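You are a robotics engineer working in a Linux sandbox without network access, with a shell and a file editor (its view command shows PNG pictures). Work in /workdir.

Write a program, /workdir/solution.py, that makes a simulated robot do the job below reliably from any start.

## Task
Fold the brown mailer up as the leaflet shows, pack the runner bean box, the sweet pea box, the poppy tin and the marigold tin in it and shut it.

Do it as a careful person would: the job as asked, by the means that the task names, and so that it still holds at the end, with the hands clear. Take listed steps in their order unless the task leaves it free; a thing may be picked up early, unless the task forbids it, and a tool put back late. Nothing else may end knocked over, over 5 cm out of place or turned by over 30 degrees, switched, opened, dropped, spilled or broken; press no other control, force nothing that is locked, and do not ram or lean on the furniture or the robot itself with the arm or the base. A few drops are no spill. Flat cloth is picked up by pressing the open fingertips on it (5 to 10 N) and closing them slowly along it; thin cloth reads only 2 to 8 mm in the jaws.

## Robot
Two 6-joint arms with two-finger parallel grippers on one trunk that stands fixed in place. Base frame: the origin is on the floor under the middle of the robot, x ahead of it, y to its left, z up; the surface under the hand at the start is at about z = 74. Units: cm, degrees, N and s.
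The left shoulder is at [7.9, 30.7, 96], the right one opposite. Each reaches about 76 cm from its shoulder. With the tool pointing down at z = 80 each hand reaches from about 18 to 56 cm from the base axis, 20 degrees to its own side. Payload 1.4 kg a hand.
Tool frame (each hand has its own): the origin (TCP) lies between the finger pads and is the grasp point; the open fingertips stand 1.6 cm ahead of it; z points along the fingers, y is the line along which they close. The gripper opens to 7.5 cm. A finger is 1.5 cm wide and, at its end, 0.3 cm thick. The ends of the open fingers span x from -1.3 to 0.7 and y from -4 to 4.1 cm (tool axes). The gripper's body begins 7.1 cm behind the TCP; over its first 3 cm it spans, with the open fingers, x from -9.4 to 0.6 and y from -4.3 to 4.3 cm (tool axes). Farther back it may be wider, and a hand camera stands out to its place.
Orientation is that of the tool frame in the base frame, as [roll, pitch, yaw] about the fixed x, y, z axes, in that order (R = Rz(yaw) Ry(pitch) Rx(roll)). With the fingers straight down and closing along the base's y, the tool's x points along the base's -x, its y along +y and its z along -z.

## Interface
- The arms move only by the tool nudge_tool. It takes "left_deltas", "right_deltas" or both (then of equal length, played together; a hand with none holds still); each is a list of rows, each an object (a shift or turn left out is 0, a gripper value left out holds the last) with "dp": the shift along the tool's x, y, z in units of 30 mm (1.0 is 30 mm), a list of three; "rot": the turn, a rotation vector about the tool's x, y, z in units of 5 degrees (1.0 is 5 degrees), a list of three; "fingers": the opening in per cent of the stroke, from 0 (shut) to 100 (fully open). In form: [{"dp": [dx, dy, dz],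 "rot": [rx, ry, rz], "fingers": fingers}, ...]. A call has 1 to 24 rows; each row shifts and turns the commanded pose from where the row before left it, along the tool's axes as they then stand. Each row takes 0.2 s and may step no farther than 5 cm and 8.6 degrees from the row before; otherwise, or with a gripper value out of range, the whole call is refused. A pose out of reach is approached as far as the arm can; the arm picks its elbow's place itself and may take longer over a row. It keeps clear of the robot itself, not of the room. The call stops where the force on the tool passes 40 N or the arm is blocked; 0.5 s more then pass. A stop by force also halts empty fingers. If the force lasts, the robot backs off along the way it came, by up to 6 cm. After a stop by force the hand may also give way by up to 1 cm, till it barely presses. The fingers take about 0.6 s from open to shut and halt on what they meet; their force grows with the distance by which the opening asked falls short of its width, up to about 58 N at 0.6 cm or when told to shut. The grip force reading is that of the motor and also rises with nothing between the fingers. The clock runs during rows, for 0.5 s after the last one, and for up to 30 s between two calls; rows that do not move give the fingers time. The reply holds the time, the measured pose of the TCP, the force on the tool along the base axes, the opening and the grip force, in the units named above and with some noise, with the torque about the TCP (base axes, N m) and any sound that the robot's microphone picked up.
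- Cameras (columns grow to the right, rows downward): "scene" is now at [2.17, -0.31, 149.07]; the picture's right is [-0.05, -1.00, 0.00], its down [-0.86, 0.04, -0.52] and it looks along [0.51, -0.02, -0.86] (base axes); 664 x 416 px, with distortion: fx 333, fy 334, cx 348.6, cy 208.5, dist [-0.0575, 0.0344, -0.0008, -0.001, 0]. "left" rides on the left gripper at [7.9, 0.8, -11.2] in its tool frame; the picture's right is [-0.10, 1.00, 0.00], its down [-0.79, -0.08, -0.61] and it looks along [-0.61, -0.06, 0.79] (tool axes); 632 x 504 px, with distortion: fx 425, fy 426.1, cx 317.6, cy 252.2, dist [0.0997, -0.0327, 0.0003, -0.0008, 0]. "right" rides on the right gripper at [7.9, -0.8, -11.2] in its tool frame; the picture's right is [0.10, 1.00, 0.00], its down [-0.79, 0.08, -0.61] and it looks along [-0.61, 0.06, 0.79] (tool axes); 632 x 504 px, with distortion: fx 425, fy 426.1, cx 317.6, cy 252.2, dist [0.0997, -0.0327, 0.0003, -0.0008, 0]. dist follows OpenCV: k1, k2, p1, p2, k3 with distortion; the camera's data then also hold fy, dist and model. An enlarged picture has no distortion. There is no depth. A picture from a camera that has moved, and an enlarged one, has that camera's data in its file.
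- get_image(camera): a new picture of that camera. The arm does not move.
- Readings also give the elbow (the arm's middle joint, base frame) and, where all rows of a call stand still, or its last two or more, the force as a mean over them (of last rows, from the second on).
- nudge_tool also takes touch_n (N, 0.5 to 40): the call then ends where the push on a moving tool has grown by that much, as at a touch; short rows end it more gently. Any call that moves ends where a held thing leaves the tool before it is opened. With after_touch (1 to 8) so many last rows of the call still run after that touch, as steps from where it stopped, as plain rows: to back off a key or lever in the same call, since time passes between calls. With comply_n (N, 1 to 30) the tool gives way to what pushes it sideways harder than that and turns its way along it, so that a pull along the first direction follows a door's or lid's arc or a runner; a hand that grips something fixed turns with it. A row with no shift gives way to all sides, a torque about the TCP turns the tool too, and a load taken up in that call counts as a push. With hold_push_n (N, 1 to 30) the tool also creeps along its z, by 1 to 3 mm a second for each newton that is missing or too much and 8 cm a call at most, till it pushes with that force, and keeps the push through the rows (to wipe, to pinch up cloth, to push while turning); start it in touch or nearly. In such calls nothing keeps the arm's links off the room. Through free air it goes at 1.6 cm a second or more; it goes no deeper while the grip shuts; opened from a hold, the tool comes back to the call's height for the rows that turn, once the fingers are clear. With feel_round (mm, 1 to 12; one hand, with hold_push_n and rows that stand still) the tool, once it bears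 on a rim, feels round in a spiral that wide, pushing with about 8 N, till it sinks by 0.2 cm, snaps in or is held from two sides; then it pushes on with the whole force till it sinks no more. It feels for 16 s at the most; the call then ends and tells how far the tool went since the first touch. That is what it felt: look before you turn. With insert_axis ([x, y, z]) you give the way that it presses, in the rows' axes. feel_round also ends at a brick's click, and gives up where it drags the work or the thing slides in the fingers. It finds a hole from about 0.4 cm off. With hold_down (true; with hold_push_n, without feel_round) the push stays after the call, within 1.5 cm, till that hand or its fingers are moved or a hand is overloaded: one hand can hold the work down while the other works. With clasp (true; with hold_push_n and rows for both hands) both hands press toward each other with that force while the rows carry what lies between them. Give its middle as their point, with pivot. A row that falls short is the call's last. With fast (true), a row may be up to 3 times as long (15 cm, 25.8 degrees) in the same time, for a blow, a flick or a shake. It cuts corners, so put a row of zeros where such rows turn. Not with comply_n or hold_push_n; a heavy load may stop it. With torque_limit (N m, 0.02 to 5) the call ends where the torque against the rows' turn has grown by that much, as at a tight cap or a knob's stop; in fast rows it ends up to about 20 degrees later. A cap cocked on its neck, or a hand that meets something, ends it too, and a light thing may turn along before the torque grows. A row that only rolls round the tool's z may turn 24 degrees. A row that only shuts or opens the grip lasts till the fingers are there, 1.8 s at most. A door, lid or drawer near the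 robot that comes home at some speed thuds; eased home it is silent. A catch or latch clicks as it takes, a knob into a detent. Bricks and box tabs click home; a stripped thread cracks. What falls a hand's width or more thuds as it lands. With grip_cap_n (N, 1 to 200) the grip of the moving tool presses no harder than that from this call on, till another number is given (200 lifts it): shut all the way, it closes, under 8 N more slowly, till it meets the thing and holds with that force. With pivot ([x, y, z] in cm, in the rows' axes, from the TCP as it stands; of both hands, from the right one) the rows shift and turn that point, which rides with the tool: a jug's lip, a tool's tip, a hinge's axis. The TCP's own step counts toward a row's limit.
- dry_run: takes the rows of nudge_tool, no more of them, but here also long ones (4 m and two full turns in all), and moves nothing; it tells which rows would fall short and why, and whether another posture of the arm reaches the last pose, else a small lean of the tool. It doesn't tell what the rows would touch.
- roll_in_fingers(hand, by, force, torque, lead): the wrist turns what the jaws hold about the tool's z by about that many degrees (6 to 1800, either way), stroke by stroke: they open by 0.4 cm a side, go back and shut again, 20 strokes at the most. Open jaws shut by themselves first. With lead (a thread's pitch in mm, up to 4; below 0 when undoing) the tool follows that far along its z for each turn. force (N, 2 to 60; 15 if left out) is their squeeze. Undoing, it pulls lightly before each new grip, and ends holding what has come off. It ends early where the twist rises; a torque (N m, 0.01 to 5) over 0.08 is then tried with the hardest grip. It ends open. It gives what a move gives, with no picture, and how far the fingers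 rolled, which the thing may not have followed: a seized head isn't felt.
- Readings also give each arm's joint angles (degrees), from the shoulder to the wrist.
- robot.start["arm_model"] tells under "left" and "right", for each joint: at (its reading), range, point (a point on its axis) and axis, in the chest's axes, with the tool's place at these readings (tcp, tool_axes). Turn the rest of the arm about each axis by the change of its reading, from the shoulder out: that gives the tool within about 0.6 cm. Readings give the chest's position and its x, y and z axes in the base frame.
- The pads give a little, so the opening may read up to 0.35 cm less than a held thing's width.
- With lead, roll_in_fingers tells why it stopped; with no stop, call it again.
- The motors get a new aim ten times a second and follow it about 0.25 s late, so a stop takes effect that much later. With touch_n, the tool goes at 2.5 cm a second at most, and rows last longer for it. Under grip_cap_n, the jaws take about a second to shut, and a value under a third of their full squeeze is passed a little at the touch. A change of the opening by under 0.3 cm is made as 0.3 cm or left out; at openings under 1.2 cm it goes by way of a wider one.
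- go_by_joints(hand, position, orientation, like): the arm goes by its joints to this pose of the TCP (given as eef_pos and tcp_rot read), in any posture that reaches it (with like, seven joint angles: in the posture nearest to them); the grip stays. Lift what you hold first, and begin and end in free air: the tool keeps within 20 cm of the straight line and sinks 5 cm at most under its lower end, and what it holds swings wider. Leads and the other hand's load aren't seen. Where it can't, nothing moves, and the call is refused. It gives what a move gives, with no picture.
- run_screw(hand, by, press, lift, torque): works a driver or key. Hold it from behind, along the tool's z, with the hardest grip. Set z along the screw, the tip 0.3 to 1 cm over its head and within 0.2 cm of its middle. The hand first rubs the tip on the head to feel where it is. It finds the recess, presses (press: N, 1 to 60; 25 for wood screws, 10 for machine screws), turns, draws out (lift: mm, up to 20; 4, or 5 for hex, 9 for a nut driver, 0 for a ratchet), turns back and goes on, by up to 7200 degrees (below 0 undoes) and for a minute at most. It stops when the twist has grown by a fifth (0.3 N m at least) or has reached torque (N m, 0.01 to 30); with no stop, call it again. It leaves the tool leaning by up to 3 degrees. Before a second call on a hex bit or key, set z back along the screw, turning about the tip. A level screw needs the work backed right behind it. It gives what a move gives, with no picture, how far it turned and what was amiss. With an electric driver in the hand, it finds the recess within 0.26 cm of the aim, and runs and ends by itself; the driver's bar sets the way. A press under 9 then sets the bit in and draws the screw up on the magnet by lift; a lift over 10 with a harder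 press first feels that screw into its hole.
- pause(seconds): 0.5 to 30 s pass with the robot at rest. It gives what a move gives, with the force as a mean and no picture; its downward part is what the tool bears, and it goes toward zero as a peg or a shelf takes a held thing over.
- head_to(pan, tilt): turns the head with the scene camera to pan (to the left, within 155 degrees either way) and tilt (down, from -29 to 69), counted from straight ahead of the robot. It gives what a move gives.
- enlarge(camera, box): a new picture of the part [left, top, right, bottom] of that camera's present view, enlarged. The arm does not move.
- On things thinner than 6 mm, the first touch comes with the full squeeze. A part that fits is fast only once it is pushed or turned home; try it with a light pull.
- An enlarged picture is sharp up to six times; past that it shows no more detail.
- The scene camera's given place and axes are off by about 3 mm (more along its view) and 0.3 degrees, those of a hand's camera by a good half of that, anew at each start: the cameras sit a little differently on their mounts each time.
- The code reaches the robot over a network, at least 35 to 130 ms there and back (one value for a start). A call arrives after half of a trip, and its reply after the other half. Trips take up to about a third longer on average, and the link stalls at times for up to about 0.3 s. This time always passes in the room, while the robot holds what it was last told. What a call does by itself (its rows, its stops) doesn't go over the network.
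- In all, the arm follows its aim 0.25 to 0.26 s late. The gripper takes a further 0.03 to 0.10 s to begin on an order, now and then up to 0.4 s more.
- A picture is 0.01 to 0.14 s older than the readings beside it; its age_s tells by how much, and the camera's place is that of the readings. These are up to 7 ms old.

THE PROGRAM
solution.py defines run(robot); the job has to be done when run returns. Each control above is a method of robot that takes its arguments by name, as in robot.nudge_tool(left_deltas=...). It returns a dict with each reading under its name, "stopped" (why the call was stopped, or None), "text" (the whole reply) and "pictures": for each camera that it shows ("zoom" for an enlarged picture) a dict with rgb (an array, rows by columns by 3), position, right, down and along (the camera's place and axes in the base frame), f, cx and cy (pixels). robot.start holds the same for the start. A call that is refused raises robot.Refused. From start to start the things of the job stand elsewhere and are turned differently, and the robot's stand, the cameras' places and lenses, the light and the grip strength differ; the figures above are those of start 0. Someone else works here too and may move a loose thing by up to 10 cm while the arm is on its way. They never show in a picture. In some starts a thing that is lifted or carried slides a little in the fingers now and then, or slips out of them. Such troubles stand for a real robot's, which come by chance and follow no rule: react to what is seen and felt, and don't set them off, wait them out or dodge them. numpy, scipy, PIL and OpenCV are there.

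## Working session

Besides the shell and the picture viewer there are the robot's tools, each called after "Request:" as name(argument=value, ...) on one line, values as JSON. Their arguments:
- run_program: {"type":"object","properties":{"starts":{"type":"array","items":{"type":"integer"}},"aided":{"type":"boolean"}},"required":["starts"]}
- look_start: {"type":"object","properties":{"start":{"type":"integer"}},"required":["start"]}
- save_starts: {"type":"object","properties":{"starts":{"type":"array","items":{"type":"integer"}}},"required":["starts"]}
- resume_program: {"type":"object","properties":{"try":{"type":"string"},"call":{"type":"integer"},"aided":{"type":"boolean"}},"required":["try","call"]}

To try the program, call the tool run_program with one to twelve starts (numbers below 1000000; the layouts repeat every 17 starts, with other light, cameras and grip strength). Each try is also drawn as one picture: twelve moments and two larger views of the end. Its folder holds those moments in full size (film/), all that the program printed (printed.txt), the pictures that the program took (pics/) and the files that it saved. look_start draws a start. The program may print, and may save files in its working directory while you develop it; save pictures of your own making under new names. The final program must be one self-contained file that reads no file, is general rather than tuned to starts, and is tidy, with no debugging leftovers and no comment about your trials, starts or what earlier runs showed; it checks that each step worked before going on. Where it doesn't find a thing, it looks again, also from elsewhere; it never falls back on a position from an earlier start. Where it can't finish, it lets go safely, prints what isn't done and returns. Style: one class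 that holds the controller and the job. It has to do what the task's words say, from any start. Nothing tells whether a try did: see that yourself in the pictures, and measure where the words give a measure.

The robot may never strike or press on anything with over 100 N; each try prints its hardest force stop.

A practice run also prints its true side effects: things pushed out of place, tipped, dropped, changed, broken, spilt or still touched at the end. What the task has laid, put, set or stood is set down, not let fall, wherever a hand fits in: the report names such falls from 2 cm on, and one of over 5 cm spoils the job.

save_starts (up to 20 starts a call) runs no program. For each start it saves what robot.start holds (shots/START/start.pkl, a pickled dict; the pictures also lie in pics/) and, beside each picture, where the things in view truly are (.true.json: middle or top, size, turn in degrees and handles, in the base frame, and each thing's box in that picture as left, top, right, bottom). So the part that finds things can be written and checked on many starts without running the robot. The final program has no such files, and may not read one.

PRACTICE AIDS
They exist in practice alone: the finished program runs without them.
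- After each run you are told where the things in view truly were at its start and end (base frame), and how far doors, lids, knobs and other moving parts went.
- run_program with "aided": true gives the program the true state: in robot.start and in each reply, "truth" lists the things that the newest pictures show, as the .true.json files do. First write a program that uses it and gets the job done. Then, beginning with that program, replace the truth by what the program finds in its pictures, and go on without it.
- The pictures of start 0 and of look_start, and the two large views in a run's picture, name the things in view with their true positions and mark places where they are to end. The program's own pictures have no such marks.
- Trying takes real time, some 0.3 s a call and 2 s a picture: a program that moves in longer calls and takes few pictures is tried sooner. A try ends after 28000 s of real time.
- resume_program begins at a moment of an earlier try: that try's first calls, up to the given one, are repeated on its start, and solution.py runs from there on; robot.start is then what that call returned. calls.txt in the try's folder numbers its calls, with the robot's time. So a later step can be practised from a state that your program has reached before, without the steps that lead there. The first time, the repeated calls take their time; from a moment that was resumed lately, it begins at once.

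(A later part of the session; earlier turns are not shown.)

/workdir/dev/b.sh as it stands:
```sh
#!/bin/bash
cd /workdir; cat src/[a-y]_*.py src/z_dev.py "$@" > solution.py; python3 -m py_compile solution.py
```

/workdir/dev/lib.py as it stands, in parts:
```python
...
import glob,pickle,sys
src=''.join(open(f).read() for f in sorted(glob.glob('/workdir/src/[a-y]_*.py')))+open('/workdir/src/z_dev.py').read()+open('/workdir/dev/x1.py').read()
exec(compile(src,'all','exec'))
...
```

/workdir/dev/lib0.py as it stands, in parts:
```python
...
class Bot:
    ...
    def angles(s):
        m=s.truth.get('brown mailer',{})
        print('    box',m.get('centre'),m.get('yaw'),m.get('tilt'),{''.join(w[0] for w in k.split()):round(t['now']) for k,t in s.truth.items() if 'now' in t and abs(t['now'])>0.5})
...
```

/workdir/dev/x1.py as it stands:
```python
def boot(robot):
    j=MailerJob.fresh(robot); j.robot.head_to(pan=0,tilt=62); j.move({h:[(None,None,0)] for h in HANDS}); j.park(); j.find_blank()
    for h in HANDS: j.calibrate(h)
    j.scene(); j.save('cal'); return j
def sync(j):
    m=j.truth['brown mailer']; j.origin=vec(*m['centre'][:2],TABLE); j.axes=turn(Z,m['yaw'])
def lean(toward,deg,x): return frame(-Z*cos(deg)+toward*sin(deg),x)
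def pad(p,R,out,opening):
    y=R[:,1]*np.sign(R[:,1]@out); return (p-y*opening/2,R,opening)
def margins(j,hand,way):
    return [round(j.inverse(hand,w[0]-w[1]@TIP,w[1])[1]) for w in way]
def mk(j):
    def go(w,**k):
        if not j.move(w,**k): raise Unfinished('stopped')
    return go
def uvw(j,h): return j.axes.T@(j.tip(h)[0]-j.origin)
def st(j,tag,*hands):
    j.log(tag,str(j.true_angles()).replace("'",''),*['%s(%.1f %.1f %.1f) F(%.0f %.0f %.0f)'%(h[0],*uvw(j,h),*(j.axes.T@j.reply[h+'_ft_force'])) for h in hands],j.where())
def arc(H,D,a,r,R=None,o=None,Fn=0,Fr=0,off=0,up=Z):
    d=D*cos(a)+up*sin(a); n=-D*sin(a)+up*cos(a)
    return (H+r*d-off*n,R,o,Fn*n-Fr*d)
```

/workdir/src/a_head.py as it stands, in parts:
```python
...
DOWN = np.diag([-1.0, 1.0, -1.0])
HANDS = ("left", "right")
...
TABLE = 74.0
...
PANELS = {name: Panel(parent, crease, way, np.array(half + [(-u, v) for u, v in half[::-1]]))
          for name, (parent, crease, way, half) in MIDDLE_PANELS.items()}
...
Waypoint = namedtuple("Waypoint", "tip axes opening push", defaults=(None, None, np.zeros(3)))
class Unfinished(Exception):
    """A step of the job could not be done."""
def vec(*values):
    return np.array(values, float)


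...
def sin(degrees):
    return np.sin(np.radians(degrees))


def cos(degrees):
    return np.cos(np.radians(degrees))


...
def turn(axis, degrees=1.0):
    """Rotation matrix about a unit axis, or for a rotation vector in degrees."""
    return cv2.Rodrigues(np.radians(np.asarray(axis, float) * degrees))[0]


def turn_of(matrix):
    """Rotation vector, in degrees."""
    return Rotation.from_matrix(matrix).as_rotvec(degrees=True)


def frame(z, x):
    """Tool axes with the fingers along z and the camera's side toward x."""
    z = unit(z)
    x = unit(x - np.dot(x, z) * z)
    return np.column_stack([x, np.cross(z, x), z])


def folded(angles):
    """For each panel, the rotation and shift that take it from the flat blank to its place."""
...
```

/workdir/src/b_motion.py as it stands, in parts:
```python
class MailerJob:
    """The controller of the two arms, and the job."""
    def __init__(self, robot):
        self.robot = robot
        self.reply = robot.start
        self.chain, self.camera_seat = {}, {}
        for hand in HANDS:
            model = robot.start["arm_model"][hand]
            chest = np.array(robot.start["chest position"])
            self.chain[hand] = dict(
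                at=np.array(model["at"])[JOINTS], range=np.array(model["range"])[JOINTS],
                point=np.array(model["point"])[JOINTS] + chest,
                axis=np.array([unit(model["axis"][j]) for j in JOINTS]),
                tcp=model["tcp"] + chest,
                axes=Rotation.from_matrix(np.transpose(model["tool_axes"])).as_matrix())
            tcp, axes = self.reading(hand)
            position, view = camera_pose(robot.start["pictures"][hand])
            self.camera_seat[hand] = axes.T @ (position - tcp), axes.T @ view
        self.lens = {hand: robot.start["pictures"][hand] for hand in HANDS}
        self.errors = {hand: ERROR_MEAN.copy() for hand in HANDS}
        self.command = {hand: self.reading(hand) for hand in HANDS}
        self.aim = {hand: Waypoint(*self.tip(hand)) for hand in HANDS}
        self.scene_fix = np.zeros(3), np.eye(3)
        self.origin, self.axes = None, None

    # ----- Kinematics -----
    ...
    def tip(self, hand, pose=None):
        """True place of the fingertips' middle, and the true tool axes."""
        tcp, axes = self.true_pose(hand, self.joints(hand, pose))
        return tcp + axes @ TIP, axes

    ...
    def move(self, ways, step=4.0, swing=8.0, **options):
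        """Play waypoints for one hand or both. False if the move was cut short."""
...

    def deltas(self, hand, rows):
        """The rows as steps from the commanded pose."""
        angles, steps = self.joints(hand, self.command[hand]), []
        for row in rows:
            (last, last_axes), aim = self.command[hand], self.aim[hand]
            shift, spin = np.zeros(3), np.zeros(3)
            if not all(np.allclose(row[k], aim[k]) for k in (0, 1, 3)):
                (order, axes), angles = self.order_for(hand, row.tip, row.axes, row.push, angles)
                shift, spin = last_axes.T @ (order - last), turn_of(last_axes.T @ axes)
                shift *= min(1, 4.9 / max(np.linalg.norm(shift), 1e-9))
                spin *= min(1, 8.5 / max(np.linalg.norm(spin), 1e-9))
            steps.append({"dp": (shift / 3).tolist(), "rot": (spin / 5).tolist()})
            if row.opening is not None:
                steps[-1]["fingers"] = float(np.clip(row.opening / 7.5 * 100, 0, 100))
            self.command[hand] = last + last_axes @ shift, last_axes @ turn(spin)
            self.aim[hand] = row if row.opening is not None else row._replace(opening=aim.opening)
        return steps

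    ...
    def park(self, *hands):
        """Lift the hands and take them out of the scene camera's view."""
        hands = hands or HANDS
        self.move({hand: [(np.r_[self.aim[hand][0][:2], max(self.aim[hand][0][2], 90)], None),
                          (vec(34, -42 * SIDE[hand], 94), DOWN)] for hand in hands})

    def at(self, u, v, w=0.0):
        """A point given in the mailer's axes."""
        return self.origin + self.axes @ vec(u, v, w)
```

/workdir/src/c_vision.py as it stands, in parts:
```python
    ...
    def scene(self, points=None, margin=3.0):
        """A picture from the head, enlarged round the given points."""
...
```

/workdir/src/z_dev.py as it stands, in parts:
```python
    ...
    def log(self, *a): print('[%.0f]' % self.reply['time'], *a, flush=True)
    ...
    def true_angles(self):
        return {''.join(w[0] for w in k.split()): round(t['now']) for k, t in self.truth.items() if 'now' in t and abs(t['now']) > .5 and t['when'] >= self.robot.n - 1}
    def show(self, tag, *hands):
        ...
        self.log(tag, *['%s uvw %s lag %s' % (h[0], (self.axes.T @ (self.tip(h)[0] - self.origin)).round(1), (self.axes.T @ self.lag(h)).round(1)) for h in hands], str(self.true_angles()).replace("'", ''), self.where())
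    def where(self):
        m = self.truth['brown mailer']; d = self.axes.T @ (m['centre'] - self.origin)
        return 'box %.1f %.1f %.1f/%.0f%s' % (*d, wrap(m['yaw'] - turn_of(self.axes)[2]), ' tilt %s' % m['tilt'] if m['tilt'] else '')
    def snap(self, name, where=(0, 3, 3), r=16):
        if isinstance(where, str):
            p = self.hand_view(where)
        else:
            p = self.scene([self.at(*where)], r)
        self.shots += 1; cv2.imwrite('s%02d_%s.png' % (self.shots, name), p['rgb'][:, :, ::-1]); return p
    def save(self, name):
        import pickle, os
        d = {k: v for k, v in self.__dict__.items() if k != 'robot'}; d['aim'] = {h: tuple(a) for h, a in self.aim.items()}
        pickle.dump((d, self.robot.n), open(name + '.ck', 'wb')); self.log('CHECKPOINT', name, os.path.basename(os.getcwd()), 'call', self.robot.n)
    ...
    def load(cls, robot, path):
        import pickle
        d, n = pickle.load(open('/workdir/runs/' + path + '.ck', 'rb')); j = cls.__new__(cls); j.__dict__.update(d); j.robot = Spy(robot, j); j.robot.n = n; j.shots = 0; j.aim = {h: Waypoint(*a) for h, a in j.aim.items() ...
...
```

```bash
cd /workdir
cat > src/e_fold.py <<'EOF'
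    # ----- Folding -----

    def tool(self, toward_u, toward_v, camera_side=(0, -1)):
        """Tool axes with the fingers down, but tilted by these angles toward +u and +v."""
        slope = np.tan(np.radians([toward_u, toward_v]))
        return self.axes @ frame(np.r_[slope, -1], vec(*camera_side, 0))

    def on(self, panel, u, v, angles, axes=None, opening=None, press=0.0, shove=0.0, off=0.4):
        """A waypoint on a panel's outer face, at the place that is (u, v) in the flat blank.

        The panel is pressed the way that it folds, and shoved toward its crease.
        """
        rotation, shift = folded({**self.angles, **angles})[panel]
        push = rotation @ np.r_[-shove * vec(*PANELS[panel].way), press]
        return Waypoint(self.at(*(rotation @ vec(u, v, -off) + shift)), axes, opening, self.axes @ push)

    @staticmethod
    def by_pad(point, outward):
        """The same waypoint for the pad of one open finger: the one on the outward side."""
        across = point.axes[:, 1] * np.sign(point.axes[:, 1] @ outward)
        return point._replace(tip=point.tip - across * point.opening / 2)

    def pinning(self, u, v, axes, force):
        """Waypoints that come down on flat card and pin it to the table."""
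        return [(self.at(u, v, 1.6), axes, 0), (self.at(u, v, 0.5), axes, 0, -force * Z)]

    def raise_walls(self):
        """With the lid to one side: crease the front and back walls so that they stay up."""
        rear, fore = HANDS if self.axes[1, 1] > 0 else HANDS[::-1]
        near = -np.sign(self.axes[0, 0])
        u, outward = 3 * near, -self.axes[:, 1]

        def lean(angle):
            return self.tool(0, angle, (near, 0))

        def swung(angle, radius):
            return self.at(u, 5.65 - radius * cos(angle), radius * sin(angle))

        def edge(angle, radius=17.1, lift=0.0, shove=0.0):
            push = self.axes @ turn(X, -angle) @ vec(0, shove, lift)
            return self.by_pad(Waypoint(swung(angle, radius), lean(8), 7.5, push), outward)

        # The floor swings up about the back crease, by the friction of a pad on the front edge.
        self.go({rear: [(self.at(u, 7.5, 8), lean(-50), 0)] + self.pinning(u, 7.5, lean(-50), 12),
                 fore: [edge(25, 20), edge(5, 18.3), edge(0, 18, -3)]})
        self.go({fore: [edge(0, 17.1, -3, 7)]}, step=1)
        self.go({fore: [edge(a, 17.1, 2.5, 7) for a in (5, 12, 22, 32, 45, 58, 70, 80)]}, step=2)
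        self.go({fore: [edge(68, shove=5), edge(55, shove=4), edge(45), edge(36, 18.8),
                        edge(26, 25)]}, step=2.5)
        self.st("rocked")
        # It comes down again with the front wall on a finger, which then folds that wall over.
        self.go({fore: [(self.at(u, -15, 10), lean(8), 0), (self.at(u, -15, 3), lean(54)),
                        (self.at(u, -13, 1), None), (self.at(u, -9.3, 0.7), None)],
                 rear: [(self.at(u, 7.5, 0.5), None), (self.at(u, 7, 3), lean(-34)),
                        (self.at(u, 2.5, 5), None)]})
        self.go({rear: [(swung(a, 5.4), None) for a in (42, 22, 7)]
                 + [(self.at(u, 0, 0.5), None, 0, -18 * Z)]}, step=1)
        self.go({fore: [self.on("front", u, -10.15, {"front": a}, lean(54 + a / 12), press=6.5)
                        for a in (15, 30, 50, 70, 90, 110, 125, 138)]}, step=1.5)
        self.go({fore: [self.on("front", u, -10.15, {"front": 139}, press=9, shove=5)]})
        self.st("front over", fore)
        # The folded front wall pins the mailer while the other hand goes round behind the lid.
        self.go({rear: [(self.at(u, 0.3, 0.5), None), (self.at(u, 4, 6), None),
                        (self.at(u, 14, 17), None), (self.at(u, 27, 17), None),
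                        (self.at(u, 27, 8), lean(-50)), (self.at(u, 25, 2.5), lean(-56)),
                        (self.at(u, 15, 2.2), None)]})
        self.go({rear: [(self.at(u, 11, 2.6), None)]
                 + [self.on("back", u, 11.4, {"back": a}, press=min(a / 20, 5.5))
                    for a in (50, 75, 100, 120, 132, 142)]}, step=2)
        self.st("back over", rear)
        self.go({rear: [self.on("back", u, 11.4, {"back": a}, off=0.5) for a in (135, 110, 85, 55)]
                 + [(self.at(u, 17, 5), lean(-50))]}, step=3)
        self.go({fore: [self.on("front", u, -10.15, {"front": a}, lean(54 + a / 12), off=0.5)
                        for a in (135, 110, 80, 55)] + [(self.at(u, -14, 6), lean(40))]}, step=2)
        self.st("walls")

EOF
python3 - <<'EOF'
s=open('/workdir/src/b_motion.py').read()
s=s.replace("        self.origin, self.axes = None, None\n","        self.origin, self.axes, self.angles = None, None, {}\n")
s=s.replace('''    def deltas(self, hand, rows):''','''    def go(self, ways, **options):
        """A move that has to run to its end."""
        if not self.move(ways, **options):
            raise Unfinished("a move was cut short")

    def deltas(self, hand, rows):''')
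open('/workdir/src/b_motion.py','w').write(s)
s=open('/workdir/src/z_dev.py').read()
s=s.replace("    def where(self):","""    angles = {}
    def st(self, tag, *hands):
        self.log(tag,str(self.true_angles()).replace("'",'').replace(': ',':').replace(', ',' '),*['%s(%.1f %.1f %.1f) F(%.0f %.0f %.0f)'%(h[0],*(self.axes.T@(self.tip(h)[0]-self.origin)),*(self.axes.T@self.reply[h+'_ft_force'])) for h in hands],self.where())
    def sync(self):
        m=self.truth['brown mailer']; self.origin=vec(*m['centre'][:2],TABLE); self.axes=turn(Z,m['yaw']); self.angles=self.truth_angles()
    def truth_angles(self):
        N={'front wall':'front','back wall':'back','tuck flap':'flap'}
        return {N.get(k,k).replace('lid wing','wing').replace('wall top','top').replace(' wall',''):t['now'] for k,t in self.truth.items() if 'now' in t}
    def where(self):""")
s=s.replace("abs(t['now']) > .5","abs(t['now']) > 1.5")
open('/workdir/src/z_dev.py','w').write(s)
EOF
cat > dev/e16.py <<'EOF'
def run(robot):
    j=MailerJob.load(robot,'018_start3/cal'); j.raise_walls(); j.scene(); j.sync()
    j.save('walls')
    R=j.tool(0,-(90-j.angles['back']),(-1,0))
    def G(v,o): return j.on('flap',0,v,{},R,o,off=0)
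    j.go({'left':[(j.at(0,20,12),j.tool(0,-30,(-1,0))),(j.at(0,20,26),R),G(31,7.5),G(24,7.5)],'right':[(j.at(0,-18,14),j.tool(0,20,(-1,0))),(vec(34,-42,94),DOWN)]})
    j.go({'left':[(None,None,0)]},grip_cap_n=20); j.st('gripped','left')
    p=j.axes.T@(j.aim['left'].tip-j.origin); Rl=j.axes.T@R; y0=turn_of(j.axes)[2]
    way=[]
    for c,yaw in [((42,1),y0)]+[((42,1),a) for a in np.linspace(y0,-90,8)[1:]]+[((41,1),-90)]:
        A=turn(Z,yaw); way.append((vec(*c,TABLE+.5)+A@p,A@Rl))
    j.go({'left':way+[(way[-1][0]-.5*Z,None)]},step=2,swing=5); j.st('carried')
    j.go({'left':[(None,None,5),(None,None,5),(j.aim['left'].tip+7*Z,None)]},grip_cap_n=200); j.park('left'); j.scene(); j.sync(); j.st('B')
    j.snap('B',(0,3,6),20); j.save('B')
EOF
dev/b.sh dev/x1.py dev/e16.py
```

```text
(no output)
```

Request:
resume_program(try="018_start3", call=40, aided=true)

```text
start 3: the program crashed; ended at 100 s after 16 calls; force stops 0; side effects: seed mailer flap is still touched; picture: runs/033_start3/film.png
truly, at the start (base frame, cm): brown mailer middle [42.8, -4.8, 74.1], turned 15.0 degrees; runner bean box middle [44.5, 31.6, 75.0], turned -125.0 degrees; brown mailer inside top [42.7, -4.4, 74.3], turned 15.0 degrees; sweet pea box middle [24.1, 35.1, 74.9], turned -125.0 degrees; poppy tin middle [36.2, -25.3, 74.8], turned 72.0 degrees; marigold tin middle [29.0, -36.9, 74.8], turned 46.0 degrees; brown mailer left lid wing middle [27.8, 8.9, 74.1], turned to 0.0 degrees (shut 90.0, open 0.0); brown mailer lid middle [38.5, 11.6, 74.1], turned to -0.0 degrees (shut 90.0, open 0.0); brown mailer tuck flap middle [36.5, 19.4, 74.1], turned to -0.0 degrees (shut 90.0, open 0.0); brown mailer left front ear middle [33.1, -16.0, 74.1], turned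 to -0.0 degrees (shut 90.0, open 0.0); brown mailer left wall top middle [27.1, -8.9, 74.1], turned to 0.0 degrees (shut 90.0, open 0.0); brown mailer left outer wall middle [30.2, -8.1, 74.1], turned to -0.0 degrees (shut 90.0, open 0.0); brown mailer left inner wall middle [24.0, -9.7, 74.1], turned to 0.0 degrees (shut 90.0, open 0.0); brown mailer left back ear middle [28.8, 0.2, 74.1], turned to 0.0 degrees (shut 90.0, open 0.0); brown mailer back wall middle [40.6, 3.5, 74.1], turned to -0.0 degrees (shut 90.0, open 0.0); brown mailer right lid wing middle [49.2, 14.5, 74.1], turned to 0.0 degrees (shut 90.0, open 0.0)
truly, at the end (base frame, cm): brown mailer middle [42.9, 0.9, 74.4], turned -21.0 degrees; runner bean box middle [44.5, 31.6, 75.0], turned -125.0 degrees; brown mailer inside top [43.0, 1.3, 74.6], turned -21.0 degrees; sweet pea box middle [24.1, 35.1, 74.9], turned -125.0 degrees; poppy tin middle [36.2, -25.3, 74.8], turned 72.0 degrees; marigold tin middle [29.0, -36.9, 74.8], turned 46.0 degrees; brown mailer tuck flap middle [47.6, 14.4, 91.7], turned to -0.2 degrees (shut 90.0, open 0.0); brown mailer lid middle [46.5, 11.0, 84.5], turned to 0.3 degrees (shut 90.0, open 0.0); brown mailer left lid wing middle [36.1, 14.9, 84.4], turned to 0.1 degrees (shut 90.0, open 0.0); brown mailer right lid wing middle [56.8, 7.1, 84.9], turned to 0.0 degrees (shut 90.0, open 0.0); brown mailer back wall middle [45.3, 7.4, 77.0], turned to 63.2 degrees (shut 90.0, open 0.0); brown mailer left back ear middle [33.9, 11.7, 76.6], turned to -1.1 degrees (shut 90.0, open 0.0); brown mailer right back ear middle [56.7, 3.0, 77.2], turned to -1.1 degrees (shut 90.0, open 0.0); brown mailer front wall middle [40.7, -4.7, 77.3], turned to 83.2 degrees (shut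 90.0, open 0.0); brown mailer left outer wall middle [30.7, 5.5, 74.2], turned to 1.2 degrees (shut 90.0, open 0.0); brown mailer right outer wall middle [55.0, -3.7, 74.7], turned to 0.1 degrees (shut 90.0, open 0.0)
truly, parts that move: brown mailer left lid wing turns from 90 (shut) to 0 (open) degrees: 0 at the start, 0 to 0.1 on the way, 0.1 at the end; brown mailer lid turns from 90 (shut) to 0 (open) degrees: -0 at the start, -0 to 0.9 on the way, 0.3 at the end; brown mailer tuck flap turns from 90 (shut) to 0 (open) degrees: -0 at the start, -0.2 to 0.2 on the way, -0.2 at the end; brown mailer left front ear turns from 90 (shut) to 0 (open) degrees: -0 at the start, -11 to -0 on the way, -1.2 at the end; brown mailer left wall top turns from 90 (shut) to 0 (open) degrees: 0 at the start, 0 to 0 on the way, 0 at the end; brown mailer left outer wall turns from 90 (shut) to 0 (open) degrees: -0 at the start, -0 to 2.3 on the way, 1.2 at the end; brown mailer left inner wall turns from 90 (shut) to 0 (open) degrees: 0 at the start, 0 to 0 on the way, -0 at the end; brown mailer left back ear turns from 90 (shut) to 0 (open) degrees: 0 at the start, -2.1 to 0 on the way, -1.1 at the end
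[65] rocked {bw:32} box 0.1 0.9 3.2/0 tilt 32
[76] front over {lfe:-6 bw:30 fw:138 rfe:-6} r(-3.2 -3.4 2.2) F(3 -5 9) box 0.2 -0.1 0.1/0
[84] back over {lfe:-11 lbe:-2 bw:137 fw:141} l(-3.4 1.6 4.1) F(-2 6 8) box 0.2 -0.7 0.1/-9
[89] walls {bw:63 fw:83} box 0.6 2.1 0.2/-14
[89] CHECKPOINT walls 033_start3 call 53
[98] gripped {bw:63 fw:83} l(-0.0 13.9 16.5) F(0 -0 -1) box -0.0 -0.1 0.2/0
[100] !! ['left hand out of reach, approached as far as the arm can: row 8 (row 8: joint 4 at its end (1 is at the should']
Traceback (most recent call last):
  File "solution.py", line 743, in run
    j.go({'left':way+[(way[-1][0]-.5*Z,None)]},step=2,swing=5); j.st('carried')
    ~~~~^^^^^^^^^^^^^^^^^^^^^^^^^^^^^^^^^^^^^^^^^^^^^^^^^^^^^^
  File "solution.py", line 336, in go
    raise Unfinished("a move was cut short")
<run_path>.Unfinished: a move was cut short
```

```bash
cd /workdir && ls && wc -l src/*.py dev/*.py
```

```text
__pycache__
ck
dev
geo.py
pics
runs
shots
solution.py
src
start0
  174 src/a_head.py
  208 src/b_motion.py
  199 src/c_vision.py
   76 src/e_fold.py
   53 src/z_dev.py
    2 dev/blank.py
   14 dev/e1.py
   21 dev/e10.py
   19 dev/e11.py
   21 dev/e12.py
   30 dev/e13.py
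   17 dev/e14.py
   18 dev/e15.py
   14 dev/e16.py
    9 dev/e2.py
   18 dev/e3.py
   27 dev/e4.py
   22 dev/e5.py
   15 dev/e6.py
   25 dev/e7.py
   15 dev/e8.py
   19 dev/e9.py
   14 dev/g1.py
   25 dev/kin.py
    9 dev/lib.py
   62 dev/lib0.py
   21 dev/rect.py
   20 dev/rect1.py
    9 dev/s1.py
    7 dev/s2.py
   12 dev/s3.py
   14 dev/sheet.py
   69 dev/sim.py
   15 dev/top.py
   61 dev/vis.py
   10 dev/x0.py
   21 dev/x1.py
 1385 total
```

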